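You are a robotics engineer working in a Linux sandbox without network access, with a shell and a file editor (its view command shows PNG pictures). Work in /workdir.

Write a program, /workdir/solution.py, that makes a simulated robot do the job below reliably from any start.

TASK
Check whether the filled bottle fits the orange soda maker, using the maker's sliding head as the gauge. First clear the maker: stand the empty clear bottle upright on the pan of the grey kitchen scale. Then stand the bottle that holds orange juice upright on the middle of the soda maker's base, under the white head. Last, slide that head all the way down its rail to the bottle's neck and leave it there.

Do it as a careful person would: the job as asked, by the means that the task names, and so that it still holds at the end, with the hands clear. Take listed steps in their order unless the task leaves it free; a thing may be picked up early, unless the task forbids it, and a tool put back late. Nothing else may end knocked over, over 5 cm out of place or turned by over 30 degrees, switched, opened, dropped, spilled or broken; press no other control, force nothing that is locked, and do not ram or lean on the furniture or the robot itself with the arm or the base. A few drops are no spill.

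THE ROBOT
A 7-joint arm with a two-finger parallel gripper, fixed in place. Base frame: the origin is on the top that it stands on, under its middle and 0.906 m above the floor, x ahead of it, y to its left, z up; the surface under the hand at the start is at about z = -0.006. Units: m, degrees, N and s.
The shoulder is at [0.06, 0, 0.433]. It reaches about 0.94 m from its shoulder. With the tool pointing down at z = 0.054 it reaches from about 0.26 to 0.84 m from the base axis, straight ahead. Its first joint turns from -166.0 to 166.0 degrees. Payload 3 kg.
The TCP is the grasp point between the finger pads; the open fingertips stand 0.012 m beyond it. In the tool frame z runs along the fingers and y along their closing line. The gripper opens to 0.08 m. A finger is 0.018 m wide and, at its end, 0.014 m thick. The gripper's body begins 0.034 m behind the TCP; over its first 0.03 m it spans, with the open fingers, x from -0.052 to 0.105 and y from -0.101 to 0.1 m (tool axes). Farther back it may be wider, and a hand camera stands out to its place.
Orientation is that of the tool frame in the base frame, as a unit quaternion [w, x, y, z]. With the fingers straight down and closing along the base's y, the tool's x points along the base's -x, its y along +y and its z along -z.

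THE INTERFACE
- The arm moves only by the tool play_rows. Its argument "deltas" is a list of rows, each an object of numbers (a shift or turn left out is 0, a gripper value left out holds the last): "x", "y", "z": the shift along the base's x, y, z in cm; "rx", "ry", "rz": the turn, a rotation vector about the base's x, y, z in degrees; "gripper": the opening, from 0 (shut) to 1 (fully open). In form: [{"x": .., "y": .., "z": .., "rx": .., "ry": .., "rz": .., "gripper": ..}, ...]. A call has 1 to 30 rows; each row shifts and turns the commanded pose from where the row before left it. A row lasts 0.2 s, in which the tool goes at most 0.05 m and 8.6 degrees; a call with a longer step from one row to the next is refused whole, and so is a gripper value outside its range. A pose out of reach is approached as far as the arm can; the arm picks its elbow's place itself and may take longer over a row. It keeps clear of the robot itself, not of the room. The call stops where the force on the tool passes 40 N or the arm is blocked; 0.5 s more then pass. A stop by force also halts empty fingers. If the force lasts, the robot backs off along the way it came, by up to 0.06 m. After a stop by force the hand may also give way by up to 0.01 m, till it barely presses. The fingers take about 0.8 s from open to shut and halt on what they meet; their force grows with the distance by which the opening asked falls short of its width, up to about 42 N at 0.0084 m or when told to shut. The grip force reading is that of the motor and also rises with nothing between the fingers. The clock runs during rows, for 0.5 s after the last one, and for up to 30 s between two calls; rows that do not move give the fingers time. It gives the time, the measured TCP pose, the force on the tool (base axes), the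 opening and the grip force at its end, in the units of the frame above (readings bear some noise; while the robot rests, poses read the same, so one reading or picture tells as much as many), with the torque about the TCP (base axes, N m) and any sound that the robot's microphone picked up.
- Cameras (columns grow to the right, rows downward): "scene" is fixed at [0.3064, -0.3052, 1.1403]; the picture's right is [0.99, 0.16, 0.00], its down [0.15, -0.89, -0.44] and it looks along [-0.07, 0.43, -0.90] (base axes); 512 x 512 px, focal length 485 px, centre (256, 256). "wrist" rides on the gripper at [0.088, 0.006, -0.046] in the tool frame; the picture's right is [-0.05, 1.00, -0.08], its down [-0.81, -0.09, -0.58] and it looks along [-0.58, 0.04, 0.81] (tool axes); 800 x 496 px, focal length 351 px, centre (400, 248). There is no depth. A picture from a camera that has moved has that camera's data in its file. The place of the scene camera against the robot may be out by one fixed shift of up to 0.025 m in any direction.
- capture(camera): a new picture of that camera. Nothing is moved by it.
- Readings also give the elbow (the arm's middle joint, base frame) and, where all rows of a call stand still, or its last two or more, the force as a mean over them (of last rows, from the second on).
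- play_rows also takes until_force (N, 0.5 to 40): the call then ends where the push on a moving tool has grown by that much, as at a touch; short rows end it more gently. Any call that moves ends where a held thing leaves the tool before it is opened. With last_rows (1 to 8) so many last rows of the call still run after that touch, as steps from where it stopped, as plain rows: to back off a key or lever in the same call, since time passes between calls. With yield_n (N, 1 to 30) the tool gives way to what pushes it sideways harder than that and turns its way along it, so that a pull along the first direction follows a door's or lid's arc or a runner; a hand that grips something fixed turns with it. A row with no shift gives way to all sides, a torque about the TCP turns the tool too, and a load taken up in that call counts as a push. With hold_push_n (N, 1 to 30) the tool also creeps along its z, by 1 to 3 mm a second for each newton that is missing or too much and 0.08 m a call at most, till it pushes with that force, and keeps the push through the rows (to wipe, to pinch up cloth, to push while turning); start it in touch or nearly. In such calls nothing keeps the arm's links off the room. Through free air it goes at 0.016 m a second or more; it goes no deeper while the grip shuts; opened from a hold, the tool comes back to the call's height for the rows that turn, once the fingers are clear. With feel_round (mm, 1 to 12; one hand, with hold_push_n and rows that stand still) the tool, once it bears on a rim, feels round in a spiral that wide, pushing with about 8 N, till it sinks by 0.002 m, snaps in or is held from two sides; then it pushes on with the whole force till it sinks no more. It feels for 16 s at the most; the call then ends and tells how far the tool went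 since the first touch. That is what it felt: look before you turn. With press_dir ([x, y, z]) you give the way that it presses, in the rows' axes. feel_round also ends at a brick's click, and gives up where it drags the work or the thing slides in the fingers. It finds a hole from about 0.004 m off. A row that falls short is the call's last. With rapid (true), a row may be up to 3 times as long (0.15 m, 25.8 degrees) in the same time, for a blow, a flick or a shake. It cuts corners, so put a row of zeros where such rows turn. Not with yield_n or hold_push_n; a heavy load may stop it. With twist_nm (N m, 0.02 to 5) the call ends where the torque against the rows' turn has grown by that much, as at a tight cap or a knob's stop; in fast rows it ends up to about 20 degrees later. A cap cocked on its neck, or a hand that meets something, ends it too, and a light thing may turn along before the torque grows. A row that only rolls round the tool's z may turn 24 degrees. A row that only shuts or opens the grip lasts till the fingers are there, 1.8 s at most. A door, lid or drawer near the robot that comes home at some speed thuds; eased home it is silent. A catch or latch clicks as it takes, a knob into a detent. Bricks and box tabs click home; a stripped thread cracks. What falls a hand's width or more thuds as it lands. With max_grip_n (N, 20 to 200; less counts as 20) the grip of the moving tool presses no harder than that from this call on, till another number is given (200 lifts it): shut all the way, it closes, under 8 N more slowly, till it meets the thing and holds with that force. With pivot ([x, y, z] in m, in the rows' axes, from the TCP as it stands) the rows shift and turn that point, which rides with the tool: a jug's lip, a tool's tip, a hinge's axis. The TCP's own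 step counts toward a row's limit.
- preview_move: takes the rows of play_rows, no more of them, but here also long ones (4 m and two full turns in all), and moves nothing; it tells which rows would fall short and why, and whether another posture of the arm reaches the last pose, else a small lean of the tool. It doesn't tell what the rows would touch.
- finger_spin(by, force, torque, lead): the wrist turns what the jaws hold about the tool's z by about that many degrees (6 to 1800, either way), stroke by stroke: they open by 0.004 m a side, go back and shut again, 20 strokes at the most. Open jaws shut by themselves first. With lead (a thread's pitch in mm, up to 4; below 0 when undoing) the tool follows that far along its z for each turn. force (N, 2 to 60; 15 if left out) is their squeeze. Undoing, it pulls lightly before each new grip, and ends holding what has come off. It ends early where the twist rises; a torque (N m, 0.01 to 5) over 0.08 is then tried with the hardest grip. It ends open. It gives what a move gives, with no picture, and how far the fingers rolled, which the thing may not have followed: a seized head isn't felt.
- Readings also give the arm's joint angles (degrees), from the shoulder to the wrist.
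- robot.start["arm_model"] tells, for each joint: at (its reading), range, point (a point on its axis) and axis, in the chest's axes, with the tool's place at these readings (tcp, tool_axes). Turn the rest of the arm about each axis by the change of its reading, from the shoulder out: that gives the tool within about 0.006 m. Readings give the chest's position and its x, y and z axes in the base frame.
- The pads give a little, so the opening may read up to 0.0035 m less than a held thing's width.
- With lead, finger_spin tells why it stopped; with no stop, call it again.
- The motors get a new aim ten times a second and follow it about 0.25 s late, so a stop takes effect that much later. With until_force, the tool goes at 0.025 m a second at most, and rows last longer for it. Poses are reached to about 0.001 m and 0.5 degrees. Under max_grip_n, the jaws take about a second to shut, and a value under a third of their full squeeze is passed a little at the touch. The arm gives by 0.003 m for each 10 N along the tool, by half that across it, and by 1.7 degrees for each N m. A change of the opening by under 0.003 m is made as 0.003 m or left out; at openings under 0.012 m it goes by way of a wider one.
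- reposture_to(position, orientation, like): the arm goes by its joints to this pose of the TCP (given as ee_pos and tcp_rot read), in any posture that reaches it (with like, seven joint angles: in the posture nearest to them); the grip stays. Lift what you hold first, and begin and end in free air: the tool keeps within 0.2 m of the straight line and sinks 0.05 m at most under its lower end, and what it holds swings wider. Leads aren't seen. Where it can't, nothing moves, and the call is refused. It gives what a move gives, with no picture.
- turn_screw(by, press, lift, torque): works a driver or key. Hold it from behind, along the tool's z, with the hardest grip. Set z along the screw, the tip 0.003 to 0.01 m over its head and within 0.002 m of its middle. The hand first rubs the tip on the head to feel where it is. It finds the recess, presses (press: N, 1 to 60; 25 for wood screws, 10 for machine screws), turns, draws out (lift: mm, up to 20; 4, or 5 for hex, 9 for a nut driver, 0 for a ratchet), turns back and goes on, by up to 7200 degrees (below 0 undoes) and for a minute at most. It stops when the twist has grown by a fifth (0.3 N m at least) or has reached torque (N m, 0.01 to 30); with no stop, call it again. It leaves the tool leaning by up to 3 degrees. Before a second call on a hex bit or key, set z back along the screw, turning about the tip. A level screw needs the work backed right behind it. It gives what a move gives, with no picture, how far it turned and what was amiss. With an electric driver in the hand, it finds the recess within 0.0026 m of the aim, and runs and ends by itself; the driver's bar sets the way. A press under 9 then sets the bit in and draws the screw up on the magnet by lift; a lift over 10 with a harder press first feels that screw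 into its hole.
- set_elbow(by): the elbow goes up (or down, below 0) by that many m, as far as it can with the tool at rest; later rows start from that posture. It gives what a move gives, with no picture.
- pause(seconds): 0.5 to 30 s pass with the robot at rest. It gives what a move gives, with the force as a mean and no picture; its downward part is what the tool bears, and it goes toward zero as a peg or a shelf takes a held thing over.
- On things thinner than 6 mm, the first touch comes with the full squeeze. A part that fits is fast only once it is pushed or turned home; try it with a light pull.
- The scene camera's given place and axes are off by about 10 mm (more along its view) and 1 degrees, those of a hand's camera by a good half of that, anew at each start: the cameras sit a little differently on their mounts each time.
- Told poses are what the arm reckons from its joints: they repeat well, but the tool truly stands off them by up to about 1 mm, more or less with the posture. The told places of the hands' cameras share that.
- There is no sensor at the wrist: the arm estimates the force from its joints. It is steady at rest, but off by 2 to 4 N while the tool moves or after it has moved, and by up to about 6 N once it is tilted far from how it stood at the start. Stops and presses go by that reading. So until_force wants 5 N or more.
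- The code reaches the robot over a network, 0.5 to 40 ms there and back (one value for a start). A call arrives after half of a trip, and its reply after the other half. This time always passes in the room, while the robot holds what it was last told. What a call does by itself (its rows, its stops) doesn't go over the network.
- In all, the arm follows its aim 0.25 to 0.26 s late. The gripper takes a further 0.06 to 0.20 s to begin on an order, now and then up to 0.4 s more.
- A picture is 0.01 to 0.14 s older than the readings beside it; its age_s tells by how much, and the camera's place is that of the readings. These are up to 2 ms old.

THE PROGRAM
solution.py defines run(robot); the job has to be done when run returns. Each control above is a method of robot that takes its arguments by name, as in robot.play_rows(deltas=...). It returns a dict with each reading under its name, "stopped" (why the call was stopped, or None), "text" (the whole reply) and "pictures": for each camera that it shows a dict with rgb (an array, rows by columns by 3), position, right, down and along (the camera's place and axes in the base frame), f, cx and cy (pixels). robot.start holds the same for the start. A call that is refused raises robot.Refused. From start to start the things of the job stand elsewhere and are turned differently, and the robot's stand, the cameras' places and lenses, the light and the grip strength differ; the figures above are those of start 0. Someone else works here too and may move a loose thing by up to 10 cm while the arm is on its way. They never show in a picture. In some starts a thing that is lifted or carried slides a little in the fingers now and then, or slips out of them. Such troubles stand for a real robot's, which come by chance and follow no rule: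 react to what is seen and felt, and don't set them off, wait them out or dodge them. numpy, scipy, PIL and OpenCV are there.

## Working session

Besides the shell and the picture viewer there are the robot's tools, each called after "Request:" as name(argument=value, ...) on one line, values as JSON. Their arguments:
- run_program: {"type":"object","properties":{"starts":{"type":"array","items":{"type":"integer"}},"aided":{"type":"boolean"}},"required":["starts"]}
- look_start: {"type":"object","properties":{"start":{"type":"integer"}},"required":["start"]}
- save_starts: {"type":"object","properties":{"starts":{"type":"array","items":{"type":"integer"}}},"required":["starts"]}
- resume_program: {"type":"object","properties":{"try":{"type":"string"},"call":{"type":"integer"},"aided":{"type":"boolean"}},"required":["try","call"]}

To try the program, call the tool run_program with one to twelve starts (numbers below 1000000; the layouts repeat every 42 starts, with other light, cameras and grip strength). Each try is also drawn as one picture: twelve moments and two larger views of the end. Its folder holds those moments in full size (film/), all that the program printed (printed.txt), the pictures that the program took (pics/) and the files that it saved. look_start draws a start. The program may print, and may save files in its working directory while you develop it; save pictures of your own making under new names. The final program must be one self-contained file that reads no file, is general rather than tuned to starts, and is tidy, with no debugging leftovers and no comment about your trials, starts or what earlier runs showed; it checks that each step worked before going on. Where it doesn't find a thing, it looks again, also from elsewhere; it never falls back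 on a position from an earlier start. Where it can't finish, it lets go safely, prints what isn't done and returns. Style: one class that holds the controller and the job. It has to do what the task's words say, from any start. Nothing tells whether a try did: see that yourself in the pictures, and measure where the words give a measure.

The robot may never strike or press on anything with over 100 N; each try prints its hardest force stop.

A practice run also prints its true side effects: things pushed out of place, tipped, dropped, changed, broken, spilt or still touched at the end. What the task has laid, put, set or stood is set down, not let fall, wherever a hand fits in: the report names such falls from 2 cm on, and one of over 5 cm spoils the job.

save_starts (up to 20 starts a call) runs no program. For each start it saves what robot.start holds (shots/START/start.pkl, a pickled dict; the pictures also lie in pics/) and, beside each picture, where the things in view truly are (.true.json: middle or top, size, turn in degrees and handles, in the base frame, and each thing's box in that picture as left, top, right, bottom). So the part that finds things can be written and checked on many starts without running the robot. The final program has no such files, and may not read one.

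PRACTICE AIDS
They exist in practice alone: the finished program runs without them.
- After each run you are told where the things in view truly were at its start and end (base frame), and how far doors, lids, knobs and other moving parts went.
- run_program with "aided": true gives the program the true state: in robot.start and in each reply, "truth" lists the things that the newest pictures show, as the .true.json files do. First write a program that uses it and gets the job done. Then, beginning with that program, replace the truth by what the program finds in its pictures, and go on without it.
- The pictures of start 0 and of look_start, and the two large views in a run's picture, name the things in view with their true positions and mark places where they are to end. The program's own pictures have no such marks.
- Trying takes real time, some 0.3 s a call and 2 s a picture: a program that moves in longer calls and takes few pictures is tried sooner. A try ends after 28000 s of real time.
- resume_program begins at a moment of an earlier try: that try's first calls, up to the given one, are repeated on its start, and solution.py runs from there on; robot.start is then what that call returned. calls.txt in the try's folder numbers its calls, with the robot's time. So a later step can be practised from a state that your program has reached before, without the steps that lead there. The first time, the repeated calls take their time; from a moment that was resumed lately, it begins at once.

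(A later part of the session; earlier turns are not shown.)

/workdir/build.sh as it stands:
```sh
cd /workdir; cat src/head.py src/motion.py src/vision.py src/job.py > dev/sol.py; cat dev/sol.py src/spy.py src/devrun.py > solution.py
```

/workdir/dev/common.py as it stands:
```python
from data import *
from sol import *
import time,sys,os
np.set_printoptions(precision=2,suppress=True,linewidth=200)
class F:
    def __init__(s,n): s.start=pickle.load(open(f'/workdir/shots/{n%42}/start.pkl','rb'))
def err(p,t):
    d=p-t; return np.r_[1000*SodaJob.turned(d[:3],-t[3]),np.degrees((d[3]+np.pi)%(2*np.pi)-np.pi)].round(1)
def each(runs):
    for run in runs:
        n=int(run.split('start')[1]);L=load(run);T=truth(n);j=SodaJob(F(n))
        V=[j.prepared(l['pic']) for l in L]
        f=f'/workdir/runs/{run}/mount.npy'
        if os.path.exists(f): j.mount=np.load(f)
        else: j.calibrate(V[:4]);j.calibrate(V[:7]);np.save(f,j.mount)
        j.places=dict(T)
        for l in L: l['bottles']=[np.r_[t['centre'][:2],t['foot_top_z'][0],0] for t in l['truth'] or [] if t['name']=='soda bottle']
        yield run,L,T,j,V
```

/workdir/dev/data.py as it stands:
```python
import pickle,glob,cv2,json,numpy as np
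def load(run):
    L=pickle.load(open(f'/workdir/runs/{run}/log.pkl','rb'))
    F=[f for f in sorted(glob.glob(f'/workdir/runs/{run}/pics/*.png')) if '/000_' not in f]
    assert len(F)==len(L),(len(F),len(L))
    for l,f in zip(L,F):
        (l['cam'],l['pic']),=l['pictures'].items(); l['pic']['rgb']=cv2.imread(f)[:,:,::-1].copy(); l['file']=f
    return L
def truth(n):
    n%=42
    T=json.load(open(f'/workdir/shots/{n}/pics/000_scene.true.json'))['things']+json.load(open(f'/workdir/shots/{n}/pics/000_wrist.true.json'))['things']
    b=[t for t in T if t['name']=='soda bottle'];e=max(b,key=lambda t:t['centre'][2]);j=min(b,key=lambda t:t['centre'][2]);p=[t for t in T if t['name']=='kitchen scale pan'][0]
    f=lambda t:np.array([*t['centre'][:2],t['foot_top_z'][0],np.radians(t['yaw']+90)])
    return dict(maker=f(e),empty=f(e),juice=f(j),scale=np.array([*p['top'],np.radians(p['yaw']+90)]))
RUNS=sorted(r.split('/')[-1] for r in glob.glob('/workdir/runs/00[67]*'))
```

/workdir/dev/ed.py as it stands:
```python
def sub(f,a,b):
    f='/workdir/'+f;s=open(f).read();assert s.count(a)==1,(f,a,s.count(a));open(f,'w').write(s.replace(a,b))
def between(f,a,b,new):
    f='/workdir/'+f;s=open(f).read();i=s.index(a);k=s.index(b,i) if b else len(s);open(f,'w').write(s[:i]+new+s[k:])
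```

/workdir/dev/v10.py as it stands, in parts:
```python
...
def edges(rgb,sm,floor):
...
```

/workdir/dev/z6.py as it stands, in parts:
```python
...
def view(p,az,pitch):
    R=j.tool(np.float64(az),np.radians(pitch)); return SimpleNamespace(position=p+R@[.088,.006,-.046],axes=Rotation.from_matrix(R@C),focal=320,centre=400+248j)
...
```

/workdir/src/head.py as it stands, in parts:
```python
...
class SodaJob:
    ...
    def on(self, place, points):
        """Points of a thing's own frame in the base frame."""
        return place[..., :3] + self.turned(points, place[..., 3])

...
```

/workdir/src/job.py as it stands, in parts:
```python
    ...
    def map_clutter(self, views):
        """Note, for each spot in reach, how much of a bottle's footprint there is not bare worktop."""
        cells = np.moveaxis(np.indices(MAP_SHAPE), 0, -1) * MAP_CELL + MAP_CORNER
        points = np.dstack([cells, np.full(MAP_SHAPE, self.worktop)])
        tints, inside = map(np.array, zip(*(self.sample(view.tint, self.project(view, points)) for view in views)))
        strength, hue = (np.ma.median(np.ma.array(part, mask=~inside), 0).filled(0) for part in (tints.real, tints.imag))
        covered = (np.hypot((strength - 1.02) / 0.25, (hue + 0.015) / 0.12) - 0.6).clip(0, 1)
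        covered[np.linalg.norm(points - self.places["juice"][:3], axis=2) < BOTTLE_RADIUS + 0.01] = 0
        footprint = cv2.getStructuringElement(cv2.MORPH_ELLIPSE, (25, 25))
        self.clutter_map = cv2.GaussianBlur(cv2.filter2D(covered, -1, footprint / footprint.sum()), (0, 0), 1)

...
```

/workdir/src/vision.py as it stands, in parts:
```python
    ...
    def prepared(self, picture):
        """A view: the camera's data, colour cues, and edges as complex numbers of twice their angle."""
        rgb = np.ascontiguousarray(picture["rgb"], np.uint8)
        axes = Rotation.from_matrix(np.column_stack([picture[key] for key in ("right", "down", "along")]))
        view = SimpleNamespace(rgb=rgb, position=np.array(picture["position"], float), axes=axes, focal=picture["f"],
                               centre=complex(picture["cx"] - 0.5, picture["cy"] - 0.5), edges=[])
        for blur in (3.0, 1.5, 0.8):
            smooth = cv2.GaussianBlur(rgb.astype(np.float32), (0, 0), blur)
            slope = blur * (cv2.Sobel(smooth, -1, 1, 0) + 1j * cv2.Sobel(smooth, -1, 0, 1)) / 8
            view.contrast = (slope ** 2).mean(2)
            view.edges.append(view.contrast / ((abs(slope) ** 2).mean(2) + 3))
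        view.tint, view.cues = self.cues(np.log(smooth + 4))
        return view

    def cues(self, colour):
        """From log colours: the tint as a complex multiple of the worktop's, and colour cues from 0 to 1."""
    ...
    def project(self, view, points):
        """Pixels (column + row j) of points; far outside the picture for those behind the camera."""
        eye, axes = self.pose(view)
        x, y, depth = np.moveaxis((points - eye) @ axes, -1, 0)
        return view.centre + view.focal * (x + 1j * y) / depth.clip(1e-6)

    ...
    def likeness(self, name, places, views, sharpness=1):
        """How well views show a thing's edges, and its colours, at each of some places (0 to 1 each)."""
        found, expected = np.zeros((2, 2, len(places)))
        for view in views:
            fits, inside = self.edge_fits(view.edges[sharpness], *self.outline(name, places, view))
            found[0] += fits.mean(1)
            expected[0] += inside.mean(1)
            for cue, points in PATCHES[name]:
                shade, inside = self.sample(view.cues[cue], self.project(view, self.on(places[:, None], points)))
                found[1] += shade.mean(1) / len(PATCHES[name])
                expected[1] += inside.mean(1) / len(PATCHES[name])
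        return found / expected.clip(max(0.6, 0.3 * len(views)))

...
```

Request:
run_program(starts=[65,66,69,70,84,85,86,87,88,89,90,91], aided=true)

```text
start 65: the program ran to its end; ended at 275 s after 169 calls; force stops 0; side effects: none; picture: runs/021_start65/film.png
truly, at the start (base frame, m): soda bottle middle [0.514, 0.349, 0.112], turned -80.0 degrees; kitchen scale pan top [0.29, -0.192, 0.011], turned -97.0 degrees; soda bottle middle [0.385, 0.319, 0.096], turned 99.0 degrees; soda maker base top [0.514, 0.349, 0.009], turned -80.0 degrees; soda maker head middle [0.535, 0.353, 0.31], slid to 0.0004 (shut 0.0, open 0.075); citrus press lever middle [0.585, 0.182, 0.305], turned to 59.9 degrees (shut -8.0, open 70.0); kitchen window sash middle [0.776, -0.052, 0.477], slid to -0.0 (shut 0.0, open 0.305); churn crank middle [0.579, -0.033, 0.197], turned to -0.0 degrees (shut 0.0, open 360.0); soda maker gas button middle [0.637, 0.371, 0.356], slid to -0.0 (shut 0.0, open 0.003)
truly, at the end (base frame, m): soda bottle middle [0.291, -0.191, 0.114], turned 155.0 degrees; soda bottle middle [0.512, 0.351, 0.112], turned 100.0 degrees; soda maker head middle [0.535, 0.353, 0.235], slid to 0.075 (shut 0.0, open 0.075); citrus press lever middle [0.585, 0.182, 0.305], turned to 59.9 degrees (shut -8.0, open 70.0); kitchen window sash middle [0.776, -0.052, 0.477], slid to -0.0 (shut 0.0, open 0.305); churn crank middle [0.579, -0.033, 0.197], turned to -0.0 degrees (shut 0.0, open 360.0)
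truly, parts that move: soda maker head slides from 0 (shut) to 75 (open) mm: 0.4 at the start, 0.4 to 75 on the way, 75 at the end; citrus press lever turns from -8 (shut) to 70 (open) degrees: 59.9 at the start, 59.9 to 59.9 on the way, 59.9 at the end; kitchen window sash slides from 0 (shut) to 305 (open) mm: -0 at the start, -0 to -0 on the way, -0 at the end; churn crank turns from 0 (shut) to 360 (open) degrees: -0 at the start, -0 to -0 on the way, -0 at the end; soda maker gas button slides from 0 (shut) to 3 (open) mm: -0 at the start, -0 to -0 on the way, -0 at the end; stand mixer speed dial turns from 0 (shut) to 120 (open) degrees: 0 at the start, 0 to 0 on the way, 0 at the end; pepper mill crank turns from 0 (shut) to 360 (open) degrees: -0 at the start, -0 to -0 on the way, -0 at the end; stand mixer head turns from 0 (shut) to 50 (open) degrees: -0 at the start, -0 to -0 on the way, -0 at the end
 Done: the juice bottle fits the soda maker.

start 66: the program ran to its end; ended at 266 s after 159 calls; force stops 0; side effects: none; picture: runs/021_start66/film.png
truly, at the start (base frame, m): soda bottle middle [0.519, 0.329, 0.112], turned -94.0 degrees; kitchen scale pan top [0.221, -0.241, 0.011], turned -97.0 degrees; soda bottle middle [0.355, 0.355, 0.096], turned -170.0 degrees; soda maker base top [0.519, 0.329, 0.009], turned -94.0 degrees; soda maker head middle [0.541, 0.328, 0.31], slid to 0.0004 (shut 0.0, open 0.075)
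truly, at the end (base frame, m): soda bottle middle [0.222, -0.24, 0.114], turned 131.0 degrees; kitchen scale pan top [0.221, -0.241, 0.011], turned -97.0 degrees; soda bottle middle [0.517, 0.326, 0.112], turned -173.0 degrees; soda maker head middle [0.541, 0.328, 0.235], slid to 0.075 (shut 0.0, open 0.075); citrus press lever middle [0.546, 0.108, 0.305], turned to 59.9 degrees (shut -8.0, open 70.0); kitchen window sash middle [0.737, -0.122, 0.477], slid to -0.0 (shut 0.0, open 0.305); churn crank middle [0.488, -0.115, 0.197], turned to -0.0 degrees (shut 0.0, open 360.0); soda maker gas button middle [0.644, 0.321, 0.355], slid to -0.0 (shut 0.0, open 0.003)
truly, parts that move: soda maker head slides from 0 (shut) to 75 (open) mm: 0.4 at the start, 0.4 to 75 on the way, 75 at the end; citrus press lever turns from -8 (shut) to 70 (open) degrees: 59.9 at the start, 59.9 to 59.9 on the way, 59.9 at the end; soda maker gas button slides from 0 (shut) to 3 (open) mm: -0 at the start, -0 to -0 on the way, -0 at the end; kitchen window sash slides from 0 (shut) to 305 (open) mm: -0 at the start, -0 to -0 on the way, -0 at the end; churn crank turns from 0 (shut) to 360 (open) degrees: -0 at the start, -0 to -0 on the way, -0 at the end; pepper mill crank turns from 0 (shut) to 360 (open) degrees: -0 at the start, -0 to -0 on the way, -0 at the end; stand mixer speed dial turns from 0 (shut) to 120 (open) degrees: 0 at the start, 0 to 0 on the way, 0 at the end; stand mixer head turns from 0 (shut) to 50 (open) degrees: -0 at the start, -0 to -0 on the way, -0 at the end
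 Done: the juice bottle fits the soda maker.

start 69: the program ran to its end; ended at 213 s after 130 calls; force stops 0; side effects: none; picture: runs/021_start69/film.png
truly, at the start (base frame, m): soda bottle middle [0.537, 0.314, 0.112], turned -88.0 degrees; kitchen scale pan top [0.257, -0.25, 0.011], turned -109.0 degrees; soda bottle middle [0.413, 0.168, 0.096], turned 15.0 degrees; soda maker base top [0.537, 0.314, 0.009], turned -88.0 degrees; soda maker head middle [0.559, 0.314, 0.31], slid to 0.0004 (shut 0.0, open 0.075); soda maker gas button middle [0.662, 0.318, 0.356], slid to -0.0 (shut 0.0, open 0.003); citrus press lever middle [0.596, 0.121, 0.305], turned to 59.9 degrees (shut -8.0, open 70.0); stand mixer speed dial middle [0.63, 0.472, 0.281], turned to 0.0 degrees (shut 0.0, open 120.0); stand mixer head middle [0.564, 0.553, 0.278], turned to -0.0 degrees (shut 0.0, open 50.0); soda maker middle [0.592, 0.315, 0.173], turned -88.0 degrees; stand mixer beater middle [0.484, 0.561, 0.124], turned to 0.0 degrees (shut 0.0, open 180.0); mixer bowl middle [0.482, 0.543, 0.108], turned -96.0 degrees
truly, at the end (base frame, m): soda bottle middle [0.264, -0.237, 0.114], turned 139.0 degrees; kitchen scale pan top [0.257, -0.25, 0.011], turned -109.0 degrees; soda bottle middle [0.538, 0.313, 0.112], turned 55.0 degrees; soda maker head middle [0.559, 0.314, 0.235], slid to 0.075 (shut 0.0, open 0.075); citrus press lever middle [0.596, 0.121, 0.305], turned to 59.9 degrees (shut -8.0, open 70.0); kitchen window sash middle [0.768, -0.118, 0.477], slid to -0.0 (shut 0.0, open 0.305); churn crank middle [0.584, -0.078, 0.197], turned to -0.0 degrees (shut 0.0, open 360.0); soda maker gas button middle [0.662, 0.318, 0.356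], slid to -0.0 (shut 0.0, open 0.003)
truly, parts that move: soda maker head slides from 0 (shut) to 75 (open) mm: 0.4 at the start, 0.4 to 75 on the way, 75 at the end; soda maker gas button slides from 0 (shut) to 3 (open) mm: -0 at the start, -0 to -0 on the way, -0 at the end; citrus press lever turns from -8 (shut) to 70 (open) degrees: 59.9 at the start, 59.9 to 59.9 on the way, 59.9 at the end; stand mixer speed dial turns from 0 (shut) to 120 (open) degrees: 0 at the start, 0 to 0 on the way, 0 at the end; stand mixer head turns from 0 (shut) to 50 (open) degrees: -0 at the start, -0 to -0 on the way, -0 at the end; stand mixer beater turns from 0 (shut) to 180 (open) degrees: 0 at the start, 0 to 0 on the way, 0 at the end; churn crank turns from 0 (shut) to 360 (open) degrees: -0 at the start, -0 to -0 on the way, -0 at the end; kitchen window sash slides from 0 (shut) to 305 (open) mm: -0 at the start, -0 to -0 on the way, -0 at the end
 Done: the juice bottle fits the soda maker.

start 70: the program ran to its end; ended at 261 s after 158 calls; force stops 0; side effects: none; picture: runs/021_start70/film.png
truly, at the start (base frame, m): soda bottle middle [0.486, 0.361, 0.116], turned -88.0 degrees; kitchen scale pan top [0.228, -0.23, 0.015], turned -90.0 degrees; soda bottle middle [0.312, 0.321, 0.1], turned -119.0 degrees; soda maker base top [0.486, 0.361, 0.013], turned -88.0 degrees; soda maker head middle [0.508, 0.361, 0.314], slid to 0.0004 (shut 0.0, open 0.075); citrus press lever middle [0.549, 0.165, 0.309], turned to 59.9 degrees (shut -8.0, open 70.0); soda maker gas button middle [0.611, 0.365, 0.36], slid to -0.0 (shut 0.0, open 0.003); churn crank middle [0.474, -0.028, 0.202], turned to -0.0 degrees (shut 0.0, open 360.0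); stand mixer speed dial middle [0.559, 0.507, 0.285], turned to 0.0 degrees (shut 0.0, open 120.0); kitchen window sash middle [0.735, -0.073, 0.482], slid to -0.0 (shut 0.0, open 0.305); soda maker middle [0.541, 0.362, 0.177], turned -88.0 degrees
truly, at the end (base frame, m): soda bottle middle [0.228, -0.228, 0.118], turned 132.0 degrees; kitchen scale pan top [0.228, -0.23, 0.015], turned -90.0 degrees; soda bottle middle [0.483, 0.359, 0.116], turned -106.0 degrees; soda maker head middle [0.508, 0.361, 0.24], slid to 0.075 (shut 0.0, open 0.075); citrus press lever middle [0.549, 0.165, 0.309], turned to 59.9 degrees (shut -8.0, open 70.0); kitchen window sash middle [0.735, -0.073, 0.482], slid to -0.0 (shut 0.0, open 0.305); churn crank middle [0.474, -0.028, 0.202], turned to -0.0 degrees (shut 0.0, open 360.0); soda maker gas button middle [0.611, 0.365, 0.36], slid to -0.0 (shut 0.0, open 0.003)
truly, parts that move: soda maker head slides from 0 (shut) to 75 (open) mm: 0.4 at the start, 0.4 to 75 on the way, 75 at the end; citrus press lever turns from -8 (shut) to 70 (open) degrees: 59.9 at the start, 59.9 to 59.9 on the way, 59.9 at the end; soda maker gas button slides from 0 (shut) to 3 (open) mm: -0 at the start, -0 to -0 on the way, -0 at the end; churn crank turns from 0 (shut) to 360 (open) degrees: -0 at the start, -0 to -0 on the way, -0 at the end; stand mixer speed dial turns from 0 (shut) to 120 (open) degrees: 0 at the start, 0 to 0 on the way, 0 at the end; kitchen window sash slides from 0 (shut) to 305 (open) mm: -0 at the start, -0 to -0 on the way, -0 at the end; stand mixer head turns from 0 (shut) to 50 (open) degrees: -0 at the start, -0 to -0 on the way, -0 at the end; kitchen window lock turns from 0 (shut) to 90 (open) degrees: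 0 at the start, 0 to 0 on the way, 0 at the end
 Done: the juice bottle fits the soda maker.

start 84: the program ran to its end; ended at 265 s after 158 calls; force stops 0; side effects: none; picture: runs/021_start84/film.png
truly, at the start (base frame, m): soda bottle middle [0.485, 0.374, 0.11], turned -98.0 degrees; kitchen scale pan top [0.248, -0.188, 0.009], turned -91.0 degrees; soda bottle middle [0.298, 0.346, 0.094], turned -87.0 degrees; soda maker base top [0.485, 0.374, 0.007], turned -98.0 degrees; soda maker head middle [0.507, 0.371, 0.308], slid to 0.0004 (shut 0.0, open 0.075); citrus press lever middle [0.506, 0.172, 0.303], turned to 59.9 degrees (shut -8.0, open 70.0); soda maker gas button middle [0.609, 0.357, 0.354], slid to -0.0 (shut 0.0, open 0.003); kitchen window sash middle [0.729, -0.055, 0.475], slid to -0.0 (shut 0.0, open 0.305); churn crank middle [0.584, -0.061, 0.196], turned to -0.0 degrees (shut 0.0, open 360.0); kitchen window lock middle [0.729, -0.055, 0.698], turned to 0.0 degrees (shut 0.0, open 90.0)
truly, at the end (base frame, m): soda bottle middle [0.248, -0.187, 0.112], turned 115.0 degrees; kitchen scale pan top [0.248, -0.188, 0.009], turned -91.0 degrees; soda bottle middle [0.485, 0.373, 0.11], turned -79.0 degrees; soda maker base top [0.485, 0.374, 0.007], turned -98.0 degrees; soda maker head middle [0.507, 0.371, 0.233], slid to 0.075 (shut 0.0, open 0.075); citrus press lever middle [0.506, 0.172, 0.303], turned to 59.9 degrees (shut -8.0, open 70.0); kitchen window sash middle [0.729, -0.055, 0.475], slid to -0.0 (shut 0.0, open 0.305); kitchen window lock middle [0.729, -0.055, 0.698], turned to 0.0 degrees (shut 0.0, open 90.0); churn crank middle [0.584, -0.061, 0.196], turned to -0.0 degrees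 (shut 0.0, open 360.0); soda maker gas button middle [0.609, 0.357, 0.354], slid to -0.0 (shut 0.0, open 0.003)
truly, parts that move: soda maker head slides from 0 (shut) to 75 (open) mm: 0.4 at the start, 0.4 to 75 on the way, 75 at the end; citrus press lever turns from -8 (shut) to 70 (open) degrees: 59.9 at the start, 59.9 to 59.9 on the way, 59.9 at the end; soda maker gas button slides from 0 (shut) to 3 (open) mm: -0 at the start, -0 to -0 on the way, -0 at the end; kitchen window sash slides from 0 (shut) to 305 (open) mm: -0 at the start, -0 to -0 on the way, -0 at the end; churn crank turns from 0 (shut) to 360 (open) degrees: -0 at the start, -0 to -0 on the way, -0 at the end; kitchen window lock turns from 0 (shut) to 90 (open) degrees: 0 at the start, 0 to 0 on the way, 0 at the end; stand mixer head turns from 0 (shut) to 50 (open) degrees: -0 at the start, -0 to -0 on the way, -0 at the end; stand mixer speed dial turns from 0 (shut) to 120 (open) degrees: 0 at the start, 0 to 0 on the way, 0 at the end
 Done: the juice bottle fits the soda maker.

start 85: the program did not end by itself; ended at 35 s after 29 calls; force stops 0; side effects: none; picture: runs/021_start85/film.png
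truly, at the start (base frame, m): soda bottle middle [0.512, 0.345, 0.118], turned -102.0 degrees; kitchen scale pan top [0.274, -0.228, 0.017], turned -85.0 degrees; soda bottle middle [0.39, 0.135, 0.102], turned 14.0 degrees; soda maker base top [0.512, 0.345, 0.015], turned -102.0 degrees; soda maker head middle [0.533, 0.341, 0.316], slid to 0.0004 (shut 0.0, open 0.075)
truly, at the end (base frame, m): soda bottle middle [0.512, 0.345, 0.118], turned -102.0 degrees; kitchen scale pan top [0.274, -0.228, 0.017], turned -85.0 degrees; soda bottle middle [0.39, 0.135, 0.102], turned 14.0 degrees; soda maker base top [0.512, 0.345, 0.015], turned -102.0 degrees; soda maker head middle [0.533, 0.341, 0.316], slid to 0.0004 (shut 0.0, open 0.075); stand mixer head middle [0.525, 0.568, 0.284], turned to -0.0 degrees (shut 0.0, open 50.0); stand mixer speed dial middle [0.594, 0.491, 0.287], turned to 0.0 degrees (shut 0.0, open 120.0); soda maker gas button middle [0.635, 0.32, 0.362], slid to -0.0 (shut 0.0, open 0.003); stand mixer beater middle [0.444, 0.573, 0.13], turned to 0.0 degrees (shut 0.0, open 180.0); citrus press lever middle [0.566, 0.144, 0.311], turned to 59.9 degrees (shut -8.0, open 70.0); mixer bowl middle [0.443, 0.555, 0.114], turned -94.0 degrees; soda maker middle [0.566, 0.334, 0.179], turned -102.0 degrees; stand mixer middle [0.514, 0.569, 0.111], turned -94.0 degrees; rice bowl middle [0.226, 0.417, 0.032], turned -92.0 degrees
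truly, parts that move: soda maker head slides from 0 (shut) to 75 (open) mm: 0.4 at the start, 0.4 to 0.4 on the way, 0.4 at the end; soda maker gas button slides from 0 (shut) to 3 (open) mm: -0 at the start, -0 to -0 on the way, -0 at the end; stand mixer head turns from 0 (shut) to 50 (open) degrees: -0 at the start, -0 to -0 on the way, -0 at the end; citrus press lever turns from -8 (shut) to 70 (open) degrees: 59.9 at the start, 59.9 to 59.9 on the way, 59.9 at the end; kitchen window sash slides from 0 (shut) to 305 (open) mm: -0 at the start, -0 to -0 on the way, -0 at the end; churn crank turns from 0 (shut) to 360 (open) degrees: -0 at the start, -0 to -0 on the way, -0 at the end; pepper mill crank turns from 0 (shut) to 360 (open) degrees: -0 at the start, -0 to -0 on the way, -0 at the end; stand mixer speed dial turns from 0 (shut) to 120 (open) degrees: 0 at the start, 0 to 0 on the way, 0 at the end

start 86: the program ran to its end; ended at 271 s after 165 calls; force stops 0; side effects: none; picture: runs/021_start86/film.png
truly, at the start (base frame, m): soda bottle middle [0.458, 0.365, 0.117], turned -91.0 degrees; kitchen scale pan top [0.205, -0.213, 0.016], turned -95.0 degrees; soda bottle middle [0.338, 0.22, 0.101], turned -1.0 degrees; soda maker base top [0.458, 0.365, 0.014], turned -91.0 degrees; soda maker head middle [0.48, 0.365, 0.315], slid to 0.0004 (shut 0.0, open 0.075); stand mixer head middle [0.473, 0.594, 0.284], turned to -0.0 degrees (shut 0.0, open 50.0); soda maker gas button middle [0.583, 0.363, 0.361], slid to -0.0 (shut 0.0, open 0.003); stand mixer speed dial middle [0.544, 0.518, 0.286], turned to 0.0 degrees (shut 0.0, open 120.0); stand mixer beater middle [0.392, 0.597, 0.129], turned to 0.0 degrees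 (shut 0.0, open 180.0); citrus press lever middle [0.523, 0.147, 0.31], turned to 59.9 degrees (shut -8.0, open 70.0); mixer bowl middle [0.391, 0.579, 0.113], turned -92.0 degrees; soda maker middle [0.513, 0.364, 0.178], turned -91.0 degrees
truly, at the end (base frame, m): soda bottle middle [0.206, -0.212, 0.119], turned 122.0 degrees; kitchen scale pan top [0.205, -0.213, 0.016], turned -95.0 degrees; soda bottle middle [0.456, 0.366, 0.117], turned 34.0 degrees; soda maker head middle [0.48, 0.365, 0.24], slid to 0.075 (shut 0.0, open 0.075); citrus press lever middle [0.523, 0.147, 0.31], turned to 59.9 degrees (shut -8.0, open 70.0); kitchen window sash middle [0.72, -0.063, 0.482], slid to -0.0 (shut 0.0, open 0.305); churn crank middle [0.569, -0.073, 0.203], turned to -0.0 degrees (shut 0.0, open 360.0); soda maker gas button middle [0.583, 0.363, 0.361], slid to -0.0 (shut 0.0, open 0.003)
truly, parts that move: soda maker head slides from 0 (shut) to 75 (open) mm: 0.4 at the start, 0.4 to 75 on the way, 75 at the end; stand mixer head turns from 0 (shut) to 50 (open) degrees: -0 at the start, -0 to -0 on the way, -0 at the end; soda maker gas button slides from 0 (shut) to 3 (open) mm: -0 at the start, -0 to -0 on the way, -0 at the end; stand mixer speed dial turns from 0 (shut) to 120 (open) degrees: 0 at the start, 0 to 0 on the way, 0 at the end; stand mixer beater turns from 0 (shut) to 180 (open) degrees: 0 at the start, 0 to 0 on the way, 0 at the end; citrus press lever turns from -8 (shut) to 70 (open) degrees: 59.9 at the start, 59.9 to 59.9 on the way, 59.9 at the end; churn crank turns from 0 (shut) to 360 (open) degrees: -0 at the start, -0 to -0 on the way, -0 at the end; kitchen window sash slides from 0 (shut) to 305 (open) mm: -0 at the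 start, -0 to -0 on the way, -0 at the end
 Done: the juice bottle fits the soda maker.

start 87: the program ran to its end; ended at 222 s after 130 calls; force stops 0; side effects: none; picture: runs/021_start87/film.png
truly, at the start (base frame, m): soda bottle middle [0.484, 0.395, 0.114], turned -90.0 degrees; kitchen scale pan top [0.273, -0.17, 0.013], turned -99.0 degrees; soda bottle middle [0.328, 0.171, 0.098], turned -173.0 degrees; soda maker base top [0.484, 0.395, 0.011], turned -90.0 degrees; soda maker head middle [0.506, 0.396, 0.312], slid to 0.0004 (shut 0.0, open 0.075); citrus press lever middle [0.507, 0.21, 0.307], turned to 59.9 degrees (shut -8.0, open 70.0); kitchen window sash middle [0.745, -0.022, 0.48], slid to -0.0 (shut 0.0, open 0.305); churn crank middle [0.597, -0.038, 0.2], turned to -0.0 degrees (shut 0.0, open 360.0); pepper mill crank middle [0.562, -0.209, 0.15], turned to -0.0 degrees (shut 0.0, open 360.0)
truly, at the end (base frame, m): soda bottle middle [0.271, -0.169, 0.116], turned 125.0 degrees; kitchen scale pan top [0.273, -0.17, 0.013], turned -99.0 degrees; soda bottle middle [0.483, 0.395, 0.114], turned -127.0 degrees; soda maker head middle [0.506, 0.396, 0.238], slid to 0.075 (shut 0.0, open 0.075); citrus press lever middle [0.507, 0.21, 0.307], turned to 59.9 degrees (shut -8.0, open 70.0); kitchen window sash middle [0.745, -0.022, 0.48], slid to -0.0 (shut 0.0, open 0.305); churn crank middle [0.597, -0.038, 0.2], turned to -0.0 degrees (shut 0.0, open 360.0)
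truly, parts that move: soda maker head slides from 0 (shut) to 75 (open) mm: 0.4 at the start, 0.4 to 75 on the way, 75 at the end; citrus press lever turns from -8 (shut) to 70 (open) degrees: 59.9 at the start, 59.9 to 59.9 on the way, 59.9 at the end; kitchen window sash slides from 0 (shut) to 305 (open) mm: -0 at the start, -0 to -0 on the way, -0 at the end; churn crank turns from 0 (shut) to 360 (open) degrees: -0 at the start, -0 to -0 on the way, -0 at the end; pepper mill crank turns from 0 (shut) to 360 (open) degrees: -0 at the start, -0 to -0 on the way, -0 at the end; soda maker gas button slides from 0 (shut) to 3 (open) mm: -0 at the start, -0 to -0 on the way, -0 at the end; stand mixer head turns from 0 (shut) to 50 (open) degrees: -0 at the start, -0 to -0 on the way, -0 at the end; stand mixer speed dial turns from 0 (shut) to 120 (open) degrees: 0 at the start, 0 to 0 on the way, 0 at the end
 Done: the juice bottle fits the soda maker.

start 88: the program ran to its end; ended at 271 s after 157 calls; force stops 0; side effects: none; picture: runs/021_start88/film.png
truly, at the start (base frame, m): soda bottle middle [0.445, 0.413, 0.112], turned -83.0 degrees; kitchen scale pan top [0.277, -0.168, 0.011], turned -86.0 degrees; soda bottle middle [0.321, 0.373, 0.096], turned -144.0 degrees; soda maker base top [0.445, 0.413, 0.009], turned -83.0 degrees; soda maker head middle [0.466, 0.416, 0.31], slid to 0.0004 (shut 0.0, open 0.075); kitchen window sash middle [0.745, 0.013, 0.477], slid to -0.0 (shut 0.0, open 0.305); citrus press lever middle [0.5, 0.21, 0.305], turned to 59.9 degrees (shut -8.0, open 70.0); churn crank middle [0.585, 0.014, 0.197], turned to -0.0 degrees (shut 0.0, open 360.0); pepper mill crank middle [0.571, -0.183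, 0.147], turned to -0.0 degrees (shut 0.0, open 360.0)
truly, at the end (base frame, m): soda bottle middle [0.279, -0.169, 0.114], turned 129.0 degrees; soda bottle middle [0.445, 0.413, 0.112], turned -140.0 degrees; soda maker base top [0.445, 0.413, 0.009], turned -83.0 degrees; soda maker head middle [0.466, 0.416, 0.235], slid to 0.075 (shut 0.0, open 0.075); citrus press lever middle [0.5, 0.21, 0.305], turned to 59.9 degrees (shut -8.0, open 70.0); kitchen window sash middle [0.745, 0.013, 0.477], slid to -0.0 (shut 0.0, open 0.305); churn crank middle [0.585, 0.014, 0.197], turned to -0.0 degrees (shut 0.0, open 360.0)
truly, parts that move: soda maker head slides from 0 (shut) to 75 (open) mm: 0.4 at the start, 0.4 to 75 on the way, 75 at the end; kitchen window sash slides from 0 (shut) to 305 (open) mm: -0 at the start, -0 to -0 on the way, -0 at the end; citrus press lever turns from -8 (shut) to 70 (open) degrees: 59.9 at the start, 59.9 to 59.9 on the way, 59.9 at the end; churn crank turns from 0 (shut) to 360 (open) degrees: -0 at the start, -0 to -0 on the way, -0 at the end; pepper mill crank turns from 0 (shut) to 360 (open) degrees: -0 at the start, -0 to -0 on the way, -0 at the end; soda maker gas button slides from 0 (shut) to 3 (open) mm: -0 at the start, -0 to -0 on the way, -0 at the end; stand mixer speed dial turns from 0 (shut) to 120 (open) degrees: 0 at the start, 0 to 0 on the way, 0 at the end; stand mixer head turns from 0 (shut) to 50 (open) degrees: -0 at the start, -0 to -0 on the way, -0 at the end
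 Done: the juice bottle fits the soda maker.

start 89: the program ran to its end; ended at 190 s after 117 calls; force stops 0; side effects: none; picture: runs/021_start89/film.png
truly, at the start (base frame, m): soda bottle middle [0.449, 0.713, 0.119], turned -87.0 degrees; kitchen scale pan top [0.28, 0.122, 0.018], turned -97.0 degrees; soda bottle middle [0.359, 0.46, 0.103], turned -72.0 degrees; soda maker base top [0.449, 0.713, 0.016], turned -87.0 degrees; soda maker head middle [0.47, 0.715, 0.317], slid to 0.0004 (shut 0.0, open 0.075); pepper mill crank middle [0.576, 0.108, 0.154], turned to -0.0 degrees (shut 0.0, open 360.0); churn crank middle [0.534, 0.333, 0.204], turned to -0.0 degrees (shut 0.0, open 360.0); kitchen window sash middle [0.745, 0.308, 0.484], slid to -0.0 (shut 0.0, open 0.305); jar sealer door middle [0.486, -0.094, 0.109], turned to 0.0 degrees (shut 0.0, open 110.0)
truly, at the end (base frame, m): soda bottle middle [0.28, 0.124, 0.121], turned 177.0 degrees; kitchen scale pan top [0.28, 0.122, 0.018], turned -97.0 degrees; soda bottle middle [0.448, 0.716, 0.119], turned -56.0 degrees; soda maker base top [0.449, 0.713, 0.016], turned -87.0 degrees; soda maker head middle [0.47, 0.715, 0.317], slid to 0.0005 (shut 0.0, open 0.075); pepper mill crank middle [0.576, 0.108, 0.154], turned to -0.0 degrees (shut 0.0, open 360.0); jar sealer door middle [0.486, -0.094, 0.109], turned to 0.0 degrees (shut 0.0, open 110.0)
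truly, parts that move: soda maker head slides from 0 (shut) to 75 (open) mm: 0.4 at the start, 0.4 to 0.5 on the way, 0.5 at the end; pepper mill crank turns from 0 (shut) to 360 (open) degrees: -0 at the start, -0 to -0 on the way, -0 at the end; churn crank turns from 0 (shut) to 360 (open) degrees: -0 at the start, -0 to -0 on the way, -0 at the end; kitchen window sash slides from 0 (shut) to 305 (open) mm: -0 at the start, -0 to -0 on the way, -0 at the end; jar sealer door turns from 0 (shut) to 110 (open) degrees: 0 at the start, 0 to 0 on the way, 0 at the end; citrus press lever turns from -8 (shut) to 70 (open) degrees: 59.9 at the start, 59.9 to 59.9 on the way, 59.9 at the end; soda maker gas button slides from 0 (shut) to 3 (open) mm: -0 at the start, -0 to -0 on the way, -0 at the end; stand mixer speed dial turns from 0 (shut) to 120 (open) degrees: 0 at the start, 0 to 0 on the way, 0 at the end
Trouble: the hand has no room to get there.
Trouble: the hand has no room to get there.
Trouble: the hand has no room to get there.
Trouble: the hand has no room to get there. Not done: slide the maker's head down.

start 90: the program ran to its end; ended at 368 s after 219 calls; force stops 0; side effects: none; picture: runs/021_start90/film.png
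truly, at the start (base frame, m): soda bottle middle [0.104, 0.58, 0.113], turned -50.0 degrees; kitchen scale pan top [0.317, 0.003, 0.012], turned -43.0 degrees; soda bottle middle [0.063, 0.416, 0.097], turned 120.0 degrees; soda maker base top [0.104, 0.58, 0.01], turned -50.0 degrees; soda maker head middle [0.121, 0.593, 0.311], slid to 0.0004 (shut 0.0, open 0.075); citrus press lever middle [0.276, 0.473, 0.306], turned to 59.9 degrees (shut -8.0, open 70.0); kitchen window sash middle [0.582, 0.441, 0.478], slid to -0.0 (shut 0.0, open 0.305); churn crank middle [0.438, 0.297, 0.198], turned to -0.0 degrees (shut 0.0, open 360.0); soda maker gas button middle [0.2, 0.66, 0.357], slid to -0.0 (shut 0.0, open 0.003); butter churn middle [0.397, 0.307, 0.086], turned -14.0 degrees
truly, at the end (base frame, m): soda bottle middle [0.318, 0.006, 0.115], turned 159.0 degrees; kitchen scale pan top [0.317, 0.003, 0.012], turned -43.0 degrees; soda bottle middle [0.102, 0.578, 0.113], turned 163.0 degrees; soda maker base top [0.104, 0.58, 0.01], turned -50.0 degrees; soda maker head middle [0.121, 0.593, 0.236], slid to 0.075 (shut 0.0, open 0.075)
truly, parts that move: soda maker head slides from 0 (shut) to 75 (open) mm: 0.4 at the start, 0.4 to 75 on the way, 75 at the end; citrus press lever turns from -8 (shut) to 70 (open) degrees: 59.9 at the start, 59.9 to 59.9 on the way, 59.9 at the end; kitchen window sash slides from 0 (shut) to 305 (open) mm: -0 at the start, -0 to -0 on the way, -0 at the end; churn crank turns from 0 (shut) to 360 (open) degrees: -0 at the start, -0 to -0 on the way, -0 at the end; soda maker gas button slides from 0 (shut) to 3 (open) mm: -0 at the start, -0 to -0 on the way, -0 at the end; pepper mill crank turns from 0 (shut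) to 360 (open) degrees: -0 at the start, -0 to -0 on the way, -0 at the end; stand mixer head turns from 0 (shut) to 50 (open) degrees: -0 at the start, -0 to -0 on the way, -0 at the end; stand mixer speed dial turns from 0 (shut) to 120 (open) degrees: 0 at the start, 0 to 0 on the way, 0 at the end
 Done: the juice bottle fits the soda maker.

start 91: the program ran to its end; ended at 337 s after 204 calls; force stops 0; side effects: none; picture: runs/021_start91/film.png
truly, at the start (base frame, m): soda bottle middle [0.517, 0.36, 0.11], turned -99.0 degrees; kitchen scale pan top [0.268, -0.233, 0.009], turned -104.0 degrees; soda bottle middle [0.392, 0.166, 0.094], turned 61.0 degrees; soda maker base top [0.517, 0.36, 0.007], turned -99.0 degrees; soda maker head middle [0.538, 0.357, 0.308], slid to 0.0004 (shut 0.0, open 0.075)
truly, at the end (base frame, m): soda bottle middle [0.269, -0.233, 0.112], turned 125.0 degrees; kitchen scale pan top [0.268, -0.233, 0.009], turned -104.0 degrees; soda bottle middle [0.517, 0.361, 0.11], turned 101.0 degrees; soda maker base top [0.517, 0.36, 0.007], turned -99.0 degrees; soda maker head middle [0.538, 0.357, 0.233], slid to 0.075 (shut 0.0, open 0.075); citrus press lever middle [0.589, 0.163, 0.303], turned to 59.9 degrees (shut -8.0, open 70.0); kitchen window sash middle [0.772, -0.078, 0.475], slid to -0.0 (shut 0.0, open 0.305); churn crank middle [0.67, -0.049, 0.195], turned to -0.0 degrees (shut 0.0, open 360.0); soda maker gas button middle [0.64, 0.34, 0.353], slid to -0.0 (shut 0.0, open 0.003)
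truly, parts that move: soda maker head slides from 0 (shut) to 75 (open) mm: 0.4 at the start, 0.4 to 75 on the way, 75 at the end; citrus press lever turns from -8 (shut) to 70 (open) degrees: 59.9 at the start, 59.9 to 59.9 on the way, 59.9 at the end; soda maker gas button slides from 0 (shut) to 3 (open) mm: -0 at the start, -0 to -0 on the way, -0 at the end; kitchen window sash slides from 0 (shut) to 305 (open) mm: -0 at the start, -0 to -0 on the way, -0 at the end; churn crank turns from 0 (shut) to 360 (open) degrees: -0 at the start, -0 to -0 on the way, -0 at the end; pepper mill crank turns from 0 (shut) to 360 (open) degrees: -0 at the start, -0 to -0 on the way, -0 at the end; stand mixer speed dial turns from 0 (shut) to 120 (open) degrees: 0 at the start, 0 to 0 on the way, 0 at the end; stand mixer head turns from 0 (shut) to 50 (open) degrees: -0 at the start, -0 to -0 on the way, -0 at the end
 Done: the juice bottle fits the soda maker.
```

```bash
cd /workdir/runs; ls -la --time-style=full-iso 021_start85 021_start85/pics | cut -c24-; cat 021_start85/printed.txt; tail -8 021_start85/calls.txt; echo; cat 015_start28/printed.txt; tail -5 015_start28/calls.txt; ls -la --time-style=full-iso 015_start28 | cut -c24-; for r in 021*; do echo $r $(stat -c %y $r/pics/000_scene.png | cut -c12-19) $(stat -c %y $r/calls.txt| cut -c12-19); done; free -m; dmesg 2>/dev/null | tail -5; cat /sys/fs/cgroup/memory.max /sys/fs/cgroup/memory.events 2>/dev/null
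```

```text
ent    4096 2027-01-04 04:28:58.213608873 +0000 .
ent    4096 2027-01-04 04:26:01.189601406 +0000 ..
ent     543 1970-01-01 00:00:00.000000000 +0000 calls.txt
ent    4096 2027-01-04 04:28:58.205608872 +0000 film
ent 1278087 1970-01-01 00:00:00.000000000 +0000 film.png
ent    4096 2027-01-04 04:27:11.874872689 +0000 pics
ent       0 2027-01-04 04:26:00.381306763 +0000 printed.txt
ent   53841 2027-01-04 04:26:00.096395199 +0000 solution.py



t   4096 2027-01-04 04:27:11.874872689 +0000 .
t   4096 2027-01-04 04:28:58.213608873 +0000 ..
t    195 1970-01-01 00:00:00.000000000 +0000 000_scene.json
t 383735 1970-01-01 00:00:00.000000000 +0000 000_scene.png
t    200 1970-01-01 00:00:00.000000000 +0000 000_wrist.json
t 612480 1970-01-01 00:00:00.000000000 +0000 000_wrist.png
t    198 1970-01-01 00:00:00.000000000 +0000 003_wrist.json
t 585999 1970-01-01 00:00:00.000000000 +0000 003_wrist.png
t    200 1970-01-01 00:00:00.000000000 +0000 007_wrist.json
t 597817 1970-01-01 00:00:00.000000000 +0000 007_wrist.png
t    199 1970-01-01 00:00:00.000000000 +0000 010_wrist.json
t 586251 1970-01-01 00:00:00.000000000 +0000 010_wrist.png
t    202 1970-01-01 00:00:00.000000000 +0000 014_wrist.json
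t 564871 1970-01-01 00:00:00.000000000 +0000 014_wrist.png
t    200 1970-01-01 00:00:00.000000000 +0000 017_wrist.json
t 576031 1970-01-01 00:00:00.000000000 +0000 017_wrist.png
t    201 1970-01-01 00:00:00.000000000 +0000 023_wrist.json
t 567164 1970-01-01 00:00:00.000000000 +0000 023_wrist.png
t    198 1970-01-01 00:00:00.000000000 +0000 027_wrist.json
t 617780 1970-01-01 00:00:00.000000000 +0000 027_wrist.png
t    199 1970-01-01 00:00:00.000000000 +0000 030_wrist.json
t 581503 1970-01-01 00:00:00.000000000 +0000 030_wrist.png
t    199 1970-01-01 00:00:00.000000000 +0000 034_wrist.json
t 588797 1970-01-01 00:00:00.000000000 +0000 034_wrist.png
22 28.6 s pause
23 28.6 s capture
24 31.3 s reposture_to
25 32.4 s pause
26 32.4 s capture
27 34.3 s reposture_to
28 35.4 s pause
29 35.4 s capture

18 25.0 s pause
19 25.0 s capture
20 27.0 s reposture_to
21 28.1 s pause
22 28.1 s capture

ent    4096 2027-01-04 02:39:44.193332435 +0000 .
ent    4096 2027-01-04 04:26:01.189601406 +0000 ..
ent     404 1970-01-01 00:00:00.000000000 +0000 calls.txt
ent    4096 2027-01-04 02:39:44.177332434 +0000 film
ent 1125829 1970-01-01 00:00:00.000000000 +0000 film.png
ent    4096 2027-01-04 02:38:04.052617165 +0000 pics
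ent       0 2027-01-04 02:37:04.482316247 +0000 printed.txt
ent   50846 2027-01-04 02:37:04.167937892 +0000 solution.py
021_start65 00:00:00 00:00:00
021_start66 00:00:00 00:00:00
021_start69 00:00:00 00:00:00
021_start70 00:00:00 00:00:00
021_start84 00:00:00 00:00:00
021_start85 00:00:00 00:00:00
021_start86 00:00:00 00:00:00
021_start87 00:00:00 00:00:00
021_start88 00:00:00 00:00:00
021_start89 00:00:00 00:00:00
021_start90 00:00:00 00:00:00
021_start91 00:00:00 00:00:00
               total        used        free      shared  buff/cache   available
Mem:            3984         356        3647          13         202        3628
Swap:              0           0           0
```

```bash
cd /workdir/dev; python - <<'EOF'
from common import *
print(F(5).start['arm_model']['range'])
for n in range(30):
    T=truth(n); d=lambda k:np.hypot(T[k][0]-.06,T[k][1]).round(2)
    print(n,d('maker'),d('juice'),d('scale'),np.degrees(T['maker'][3]).round(),np.degrees(np.arctan2(T['maker'][1],T['maker'][0]-.06)).round(),end=' | ')
EOF
echo; grep -v "pause\|capture" ../runs/017_start47/trace.txt | tail -22 | cut -c1-170
```

```text
[[-164.0, 164.0], [-99.0, 99.0], [-164.0, 164.0], [6.0, 174.0], [-164.0, 164.0], [-33.0, 179.0], [-209.0, 119.0]]
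0 0.57 0.42 0.27 -8.0 41.0 | 1 0.57 0.36 0.31 -12.0 37.0 | 2 0.54 0.35 0.26 -1.0 43.0 | 3 0.58 0.32 0.27 0.0 43.0 | 4 0.56 0.46 0.27 7.0 47.0 | 5 0.65 0.41 0.25 3.0 52.0 | 6 0.54 0.37 0.28 -5.0 38.0 | 7 0.58 0.37 0.31 -9.0 38.0 | 8 0.53 0.34 0.38 42.0 71.0 | 9 0.58 0.37 0.29 -12.0 35.0 | 10 0.61 0.51 0.28 5.0 41.0 | 11 0.73 0.54 0.23 -43.0 5.0 | 12 0.56 0.44 0.3 10.0 39.0 | 13 0.52 0.32 0.38 -11.0 29.0 | 14 0.56 0.48 0.25 1.0 50.0 | 15 0.55 0.36 0.31 -46.0 -9.0 | 16 0.56 0.4 0.31 7.0 39.0 | 17 0.54 0.36 0.3 -35.0 -4.0 | 18 0.55 0.33 0.33 -5.0 44.0 | 19 0.61 0.46 0.3 -3.0 43.0 | 20 0.7 0.53 0.21 0.0 56.0 | 21 0.7 0.5 0.23 7.0 51.0 | 22 0.52 0.37 0.37 -2.0 36.0 | 23 0.57 0.46 0.3 10.0 38.0 | 24 0.57 0.46 0.29 -4.0 36.0 | 25 0.53 0.4 0.29 8.0 52.0 | 26 0.57 0.46 0.3 -1.0 33.0 | 27 0.57 0.39 0.32 2.0 33.0 | 28 0.56 0.41 0.28 2.0 40.0 | 29 0.58 0.51 0.28 14.0 50.0 | 
   repost 0 229.0 [0.3226, 0.5462, 0.4351] F [0.1, -0.7, -0.3] g 0.0799 0.1 [56, 9, 6, 108, 10, 62, 99] 
   SEARCH maker 3 0.012 [0.4644 0.5136 0.0152 0.0561] [0.6  0.81] err [-0.6 -0.4  1.2]
   SEARCH juice 3 0.012 [0.4665 0.516  0.0152 0.    ] [0.74 0.44] err [ 0.5 -0.   1.2]
   repost 0 232.5 [0.4652, 0.5134, 0.3864] F [-0.9, 0.7, 0.2] g 0.0799 0.0 [52, 21, 0, 97, 0, 62, 48] 
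   play_r 3 234.4 [0.4646, 0.5139, 0.3862] F [-0.5, 0.7, 0.6] g 0.0 21.5 [52, 21, 0, 97, 0, 62, 49] 
   play_r 22 239.3 [0.4648, 0.5135, 0.2839] F [-3.0, -4.4, 11.4] g 0.0 21.1 [51, 28, 1, 103, 0, 50, 49] 
      TRUTH moved soda maker head [0.487 0.515 0.254]
   play_r 27 243.6 [0.4647, 0.5136, 0.2704] F [-0.1, -0.7, 2.5] g 0.0 21.2 [51, 29, 1, 103, -1, 48, 49] stopped in row 19: the force on the tool changed by as much as was
      TRUTH moved soda maker head [0.487 0.515 0.241]
   play_r 24 248.9 [0.4642, 0.5137, 0.3859] F [0.4, -0.6, -1.1] g 0.0 21.1 [51, 20, 1, 97, -1, 62, 49] 
   play_r 3 250.8 [0.4642, 0.5137, 0.3856] F [0.4, -0.6, -1.1] g 0.0799 0.1 [51, 21, 1, 97, -1, 62, 49] 
   repost 0 252.4 [0.3462, 0.4668, 0.3957] F [1.9, 1.4, 0.8] g 0.0799 0.0 [54, -2, 6, 128, -7, 45, 36] 
   SEARCH head 1 0 [ 0.4644  0.5136 -0.0577  0.0561] [0.43 1.  ] 
   repost 0 256.1 [0.5033, 0.2335, 0.5906] F [0.5, 0.8, -1.0] g 0.0799 0.0 [31, -20, -1, 121, -6, 64, -33] 
   repost 0 259.6 [0.3756, -0.1372, 0.3774] F [2.7, 0.2, 1.8] g 0.0799 0.0 [-8, -40, -16, 165, -19, 45, -152] 
   SEARCH scale 1 0.012 [ 0.2965 -0.0766  0.0172 -0.1292] [0.68 0.98] err [0.5 0.4 1.2]
   SEARCH empty 1 0.012 [ 0.297  -0.0733  0.0172  0.    ] [0.29 0.  ] err [-1.   0.7  1.2]
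   repost 0 262.5 [0.3966, -0.0798, 0.377] F [-0.2, -1.3, -0.1] g 0.0799 0.0 [-1, -39, -14, 165, -11, 44, -182] 
   SEARCH empty 1 0.012 [ 0.2969 -0.0738  0.0172  0.    ] [0.37 0.  ] err [-1.1  0.2  1.2]
   repost 0 266.7 [0.4193, -0.0539, 0.4564] F [-0.2, -0.5, 0.1] g 0.0799 0.1 [0, -38, -8, 151, -6, 62, -91] 
   repost 0 269.5 [0.4199, -0.0003, 0.5394] F [0.2, -1.7, -1.6] g 0.0799 0.0 [0, -36, 0, 137, 0, 80, 0] 
Done: the juice bottle fits the soda maker.
```

Request:
save_starts(starts=[89,90,92,93,94,95,96,97,98,99,100,101,102,103,104,105,106,107,108,109])

```text
shots/89: start.pkl, pics/000_scene.true.json, pics/000_wrist.true.json
shots/90: start.pkl, pics/000_scene.true.json, pics/000_wrist.true.json
shots/92: start.pkl, pics/000_scene.true.json, pics/000_wrist.true.json
shots/93: start.pkl, pics/000_scene.true.json, pics/000_wrist.true.json
shots/94: start.pkl, pics/000_scene.true.json, pics/000_wrist.true.json
shots/95: start.pkl, pics/000_scene.true.json, pics/000_wrist.true.json
shots/96: start.pkl, pics/000_scene.true.json, pics/000_wrist.true.json
shots/97: start.pkl, pics/000_scene.true.json, pics/000_wrist.true.json
shots/98: start.pkl, pics/000_scene.true.json, pics/000_wrist.true.json
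shots/99: start.pkl, pics/000_scene.true.json, pics/000_wrist.true.json
shots/100: start.pkl, pics/000_scene.true.json, pics/000_wrist.true.json
shots/101: start.pkl, pics/000_scene.true.json, pics/000_wrist.true.json
shots/102: start.pkl, pics/000_scene.true.json, pics/000_wrist.true.json
shots/103: start.pkl, pics/000_scene.true.json, pics/000_wrist.true.json
shots/104: start.pkl, pics/000_scene.true.json, pics/000_wrist.true.json
shots/105: start.pkl, pics/000_scene.true.json, pics/000_wrist.true.json
shots/106: start.pkl, pics/000_scene.true.json, pics/000_wrist.true.json
shots/107: start.pkl, pics/000_scene.true.json, pics/000_wrist.true.json
shots/108: start.pkl, pics/000_scene.true.json, pics/000_wrist.true.json
shots/109: start.pkl, pics/000_scene.true.json, pics/000_wrist.true.json
```

```bash
cd /workdir/dev; python - <<'EOF'
from ed import *
between.__doc__ and print(between.__doc__)
sub('src/vision.py','''        """A view: the camera's data, colour cues, and edges as complex numbers of twice their angle."""''','''        """A view: the camera's data, edges as complex numbers of twice their angle, and colour cues at half size."""''')
sub('src/vision.py','''        for blur in (3.0, 1.5, 0.8):
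            smooth = cv2.GaussianBlur(rgb.astype(np.float32), (0, 0), blur)
            slope = blur * (cv2.Sobel(smooth, -1, 1, 0) + 1j * cv2.Sobel(smooth, -1, 0, 1)) / 8
            view.contrast = (slope ** 2).mean(2)
            view.edges.append(view.contrast / ((abs(slope) ** 2).mean(2) + 3))
        view.tint, view.cues = self.cues(np.log(smooth + 4))
''','''        for blur in (3.0, 1.5, 0.8):
            smooth = cv2.GaussianBlur(rgb.astype(np.float32), (0, 0), blur)
            slopes = [blur / 8 * (cv2.Sobel(plane, -1, 1, 0) + 1j * cv2.Sobel(plane, -1, 0, 1)) for plane in cv2.split(smooth)]
            view.contrast = sum(slope ** 2 for slope in slopes) / 3
            if blur > 1:
                view.edges.append(view.contrast / (sum(abs(slope) ** 2 for slope in slopes) / 3 + 3))
        view.tint, view.cues = self.cues(np.log(smooth[::2, ::2] + 4))
''')
sub('src/vision.py','self.on(places[:, None], points)))','self.on(places[:, None], points)) / 2)')
sub('src/job.py','self.project(view, points)) for view','self.project(view, points) / 2) for view')
EOF
sh ../build.sh; python mem.py; cat ed.py
```

```text
0 rss 10 shared 7 peak 10 0.0
import rss 111 shared 53 peak 110 0.8
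load rss 125 shared 55 peak 152 1.2
prep rss 268 shared 59 peak 280 1.6
{'rgb': dtype('uint8'), 'position': dtype('float64'), 'axes': '', 'focal': '', 'centre': '', 'edges': '', 'contrast': dtype('complex64'), 'tint': dtype('complex64'), 'cues': ''} complex64 {'wood': dtype('float32'), 'grey': dtype('float32'), 'white': dtype('float32'), 'paint': dtype('float32'), 'juice': dtype('float32')}
calib rss 276 shared 62 peak 343 6.1
maker rss 276 shared 63 peak 343 7.3
scale rss 276 shared 63 peak 343 9.1
juice rss 276 shared 63 peak 343 10.6
map rss 278 shared 64 peak 343 10.6
stances rss 278 shared 64 peak 343 10.7
route rss 289 shared 65 peak 353 10.8
def sub(f,a,b):
    f='/workdir/'+f;s=open(f).read();assert s.count(a)==1,(f,a,s.count(a));open(f,'w').write(s.replace(a,b))
def between(f,a,b,new):
    f='/workdir/'+f;s=open(f).read();i=s.index(a);k=s.index(b,i) if b else len(s);open(f,'w').write(s[:i]+new+s[k:])
```

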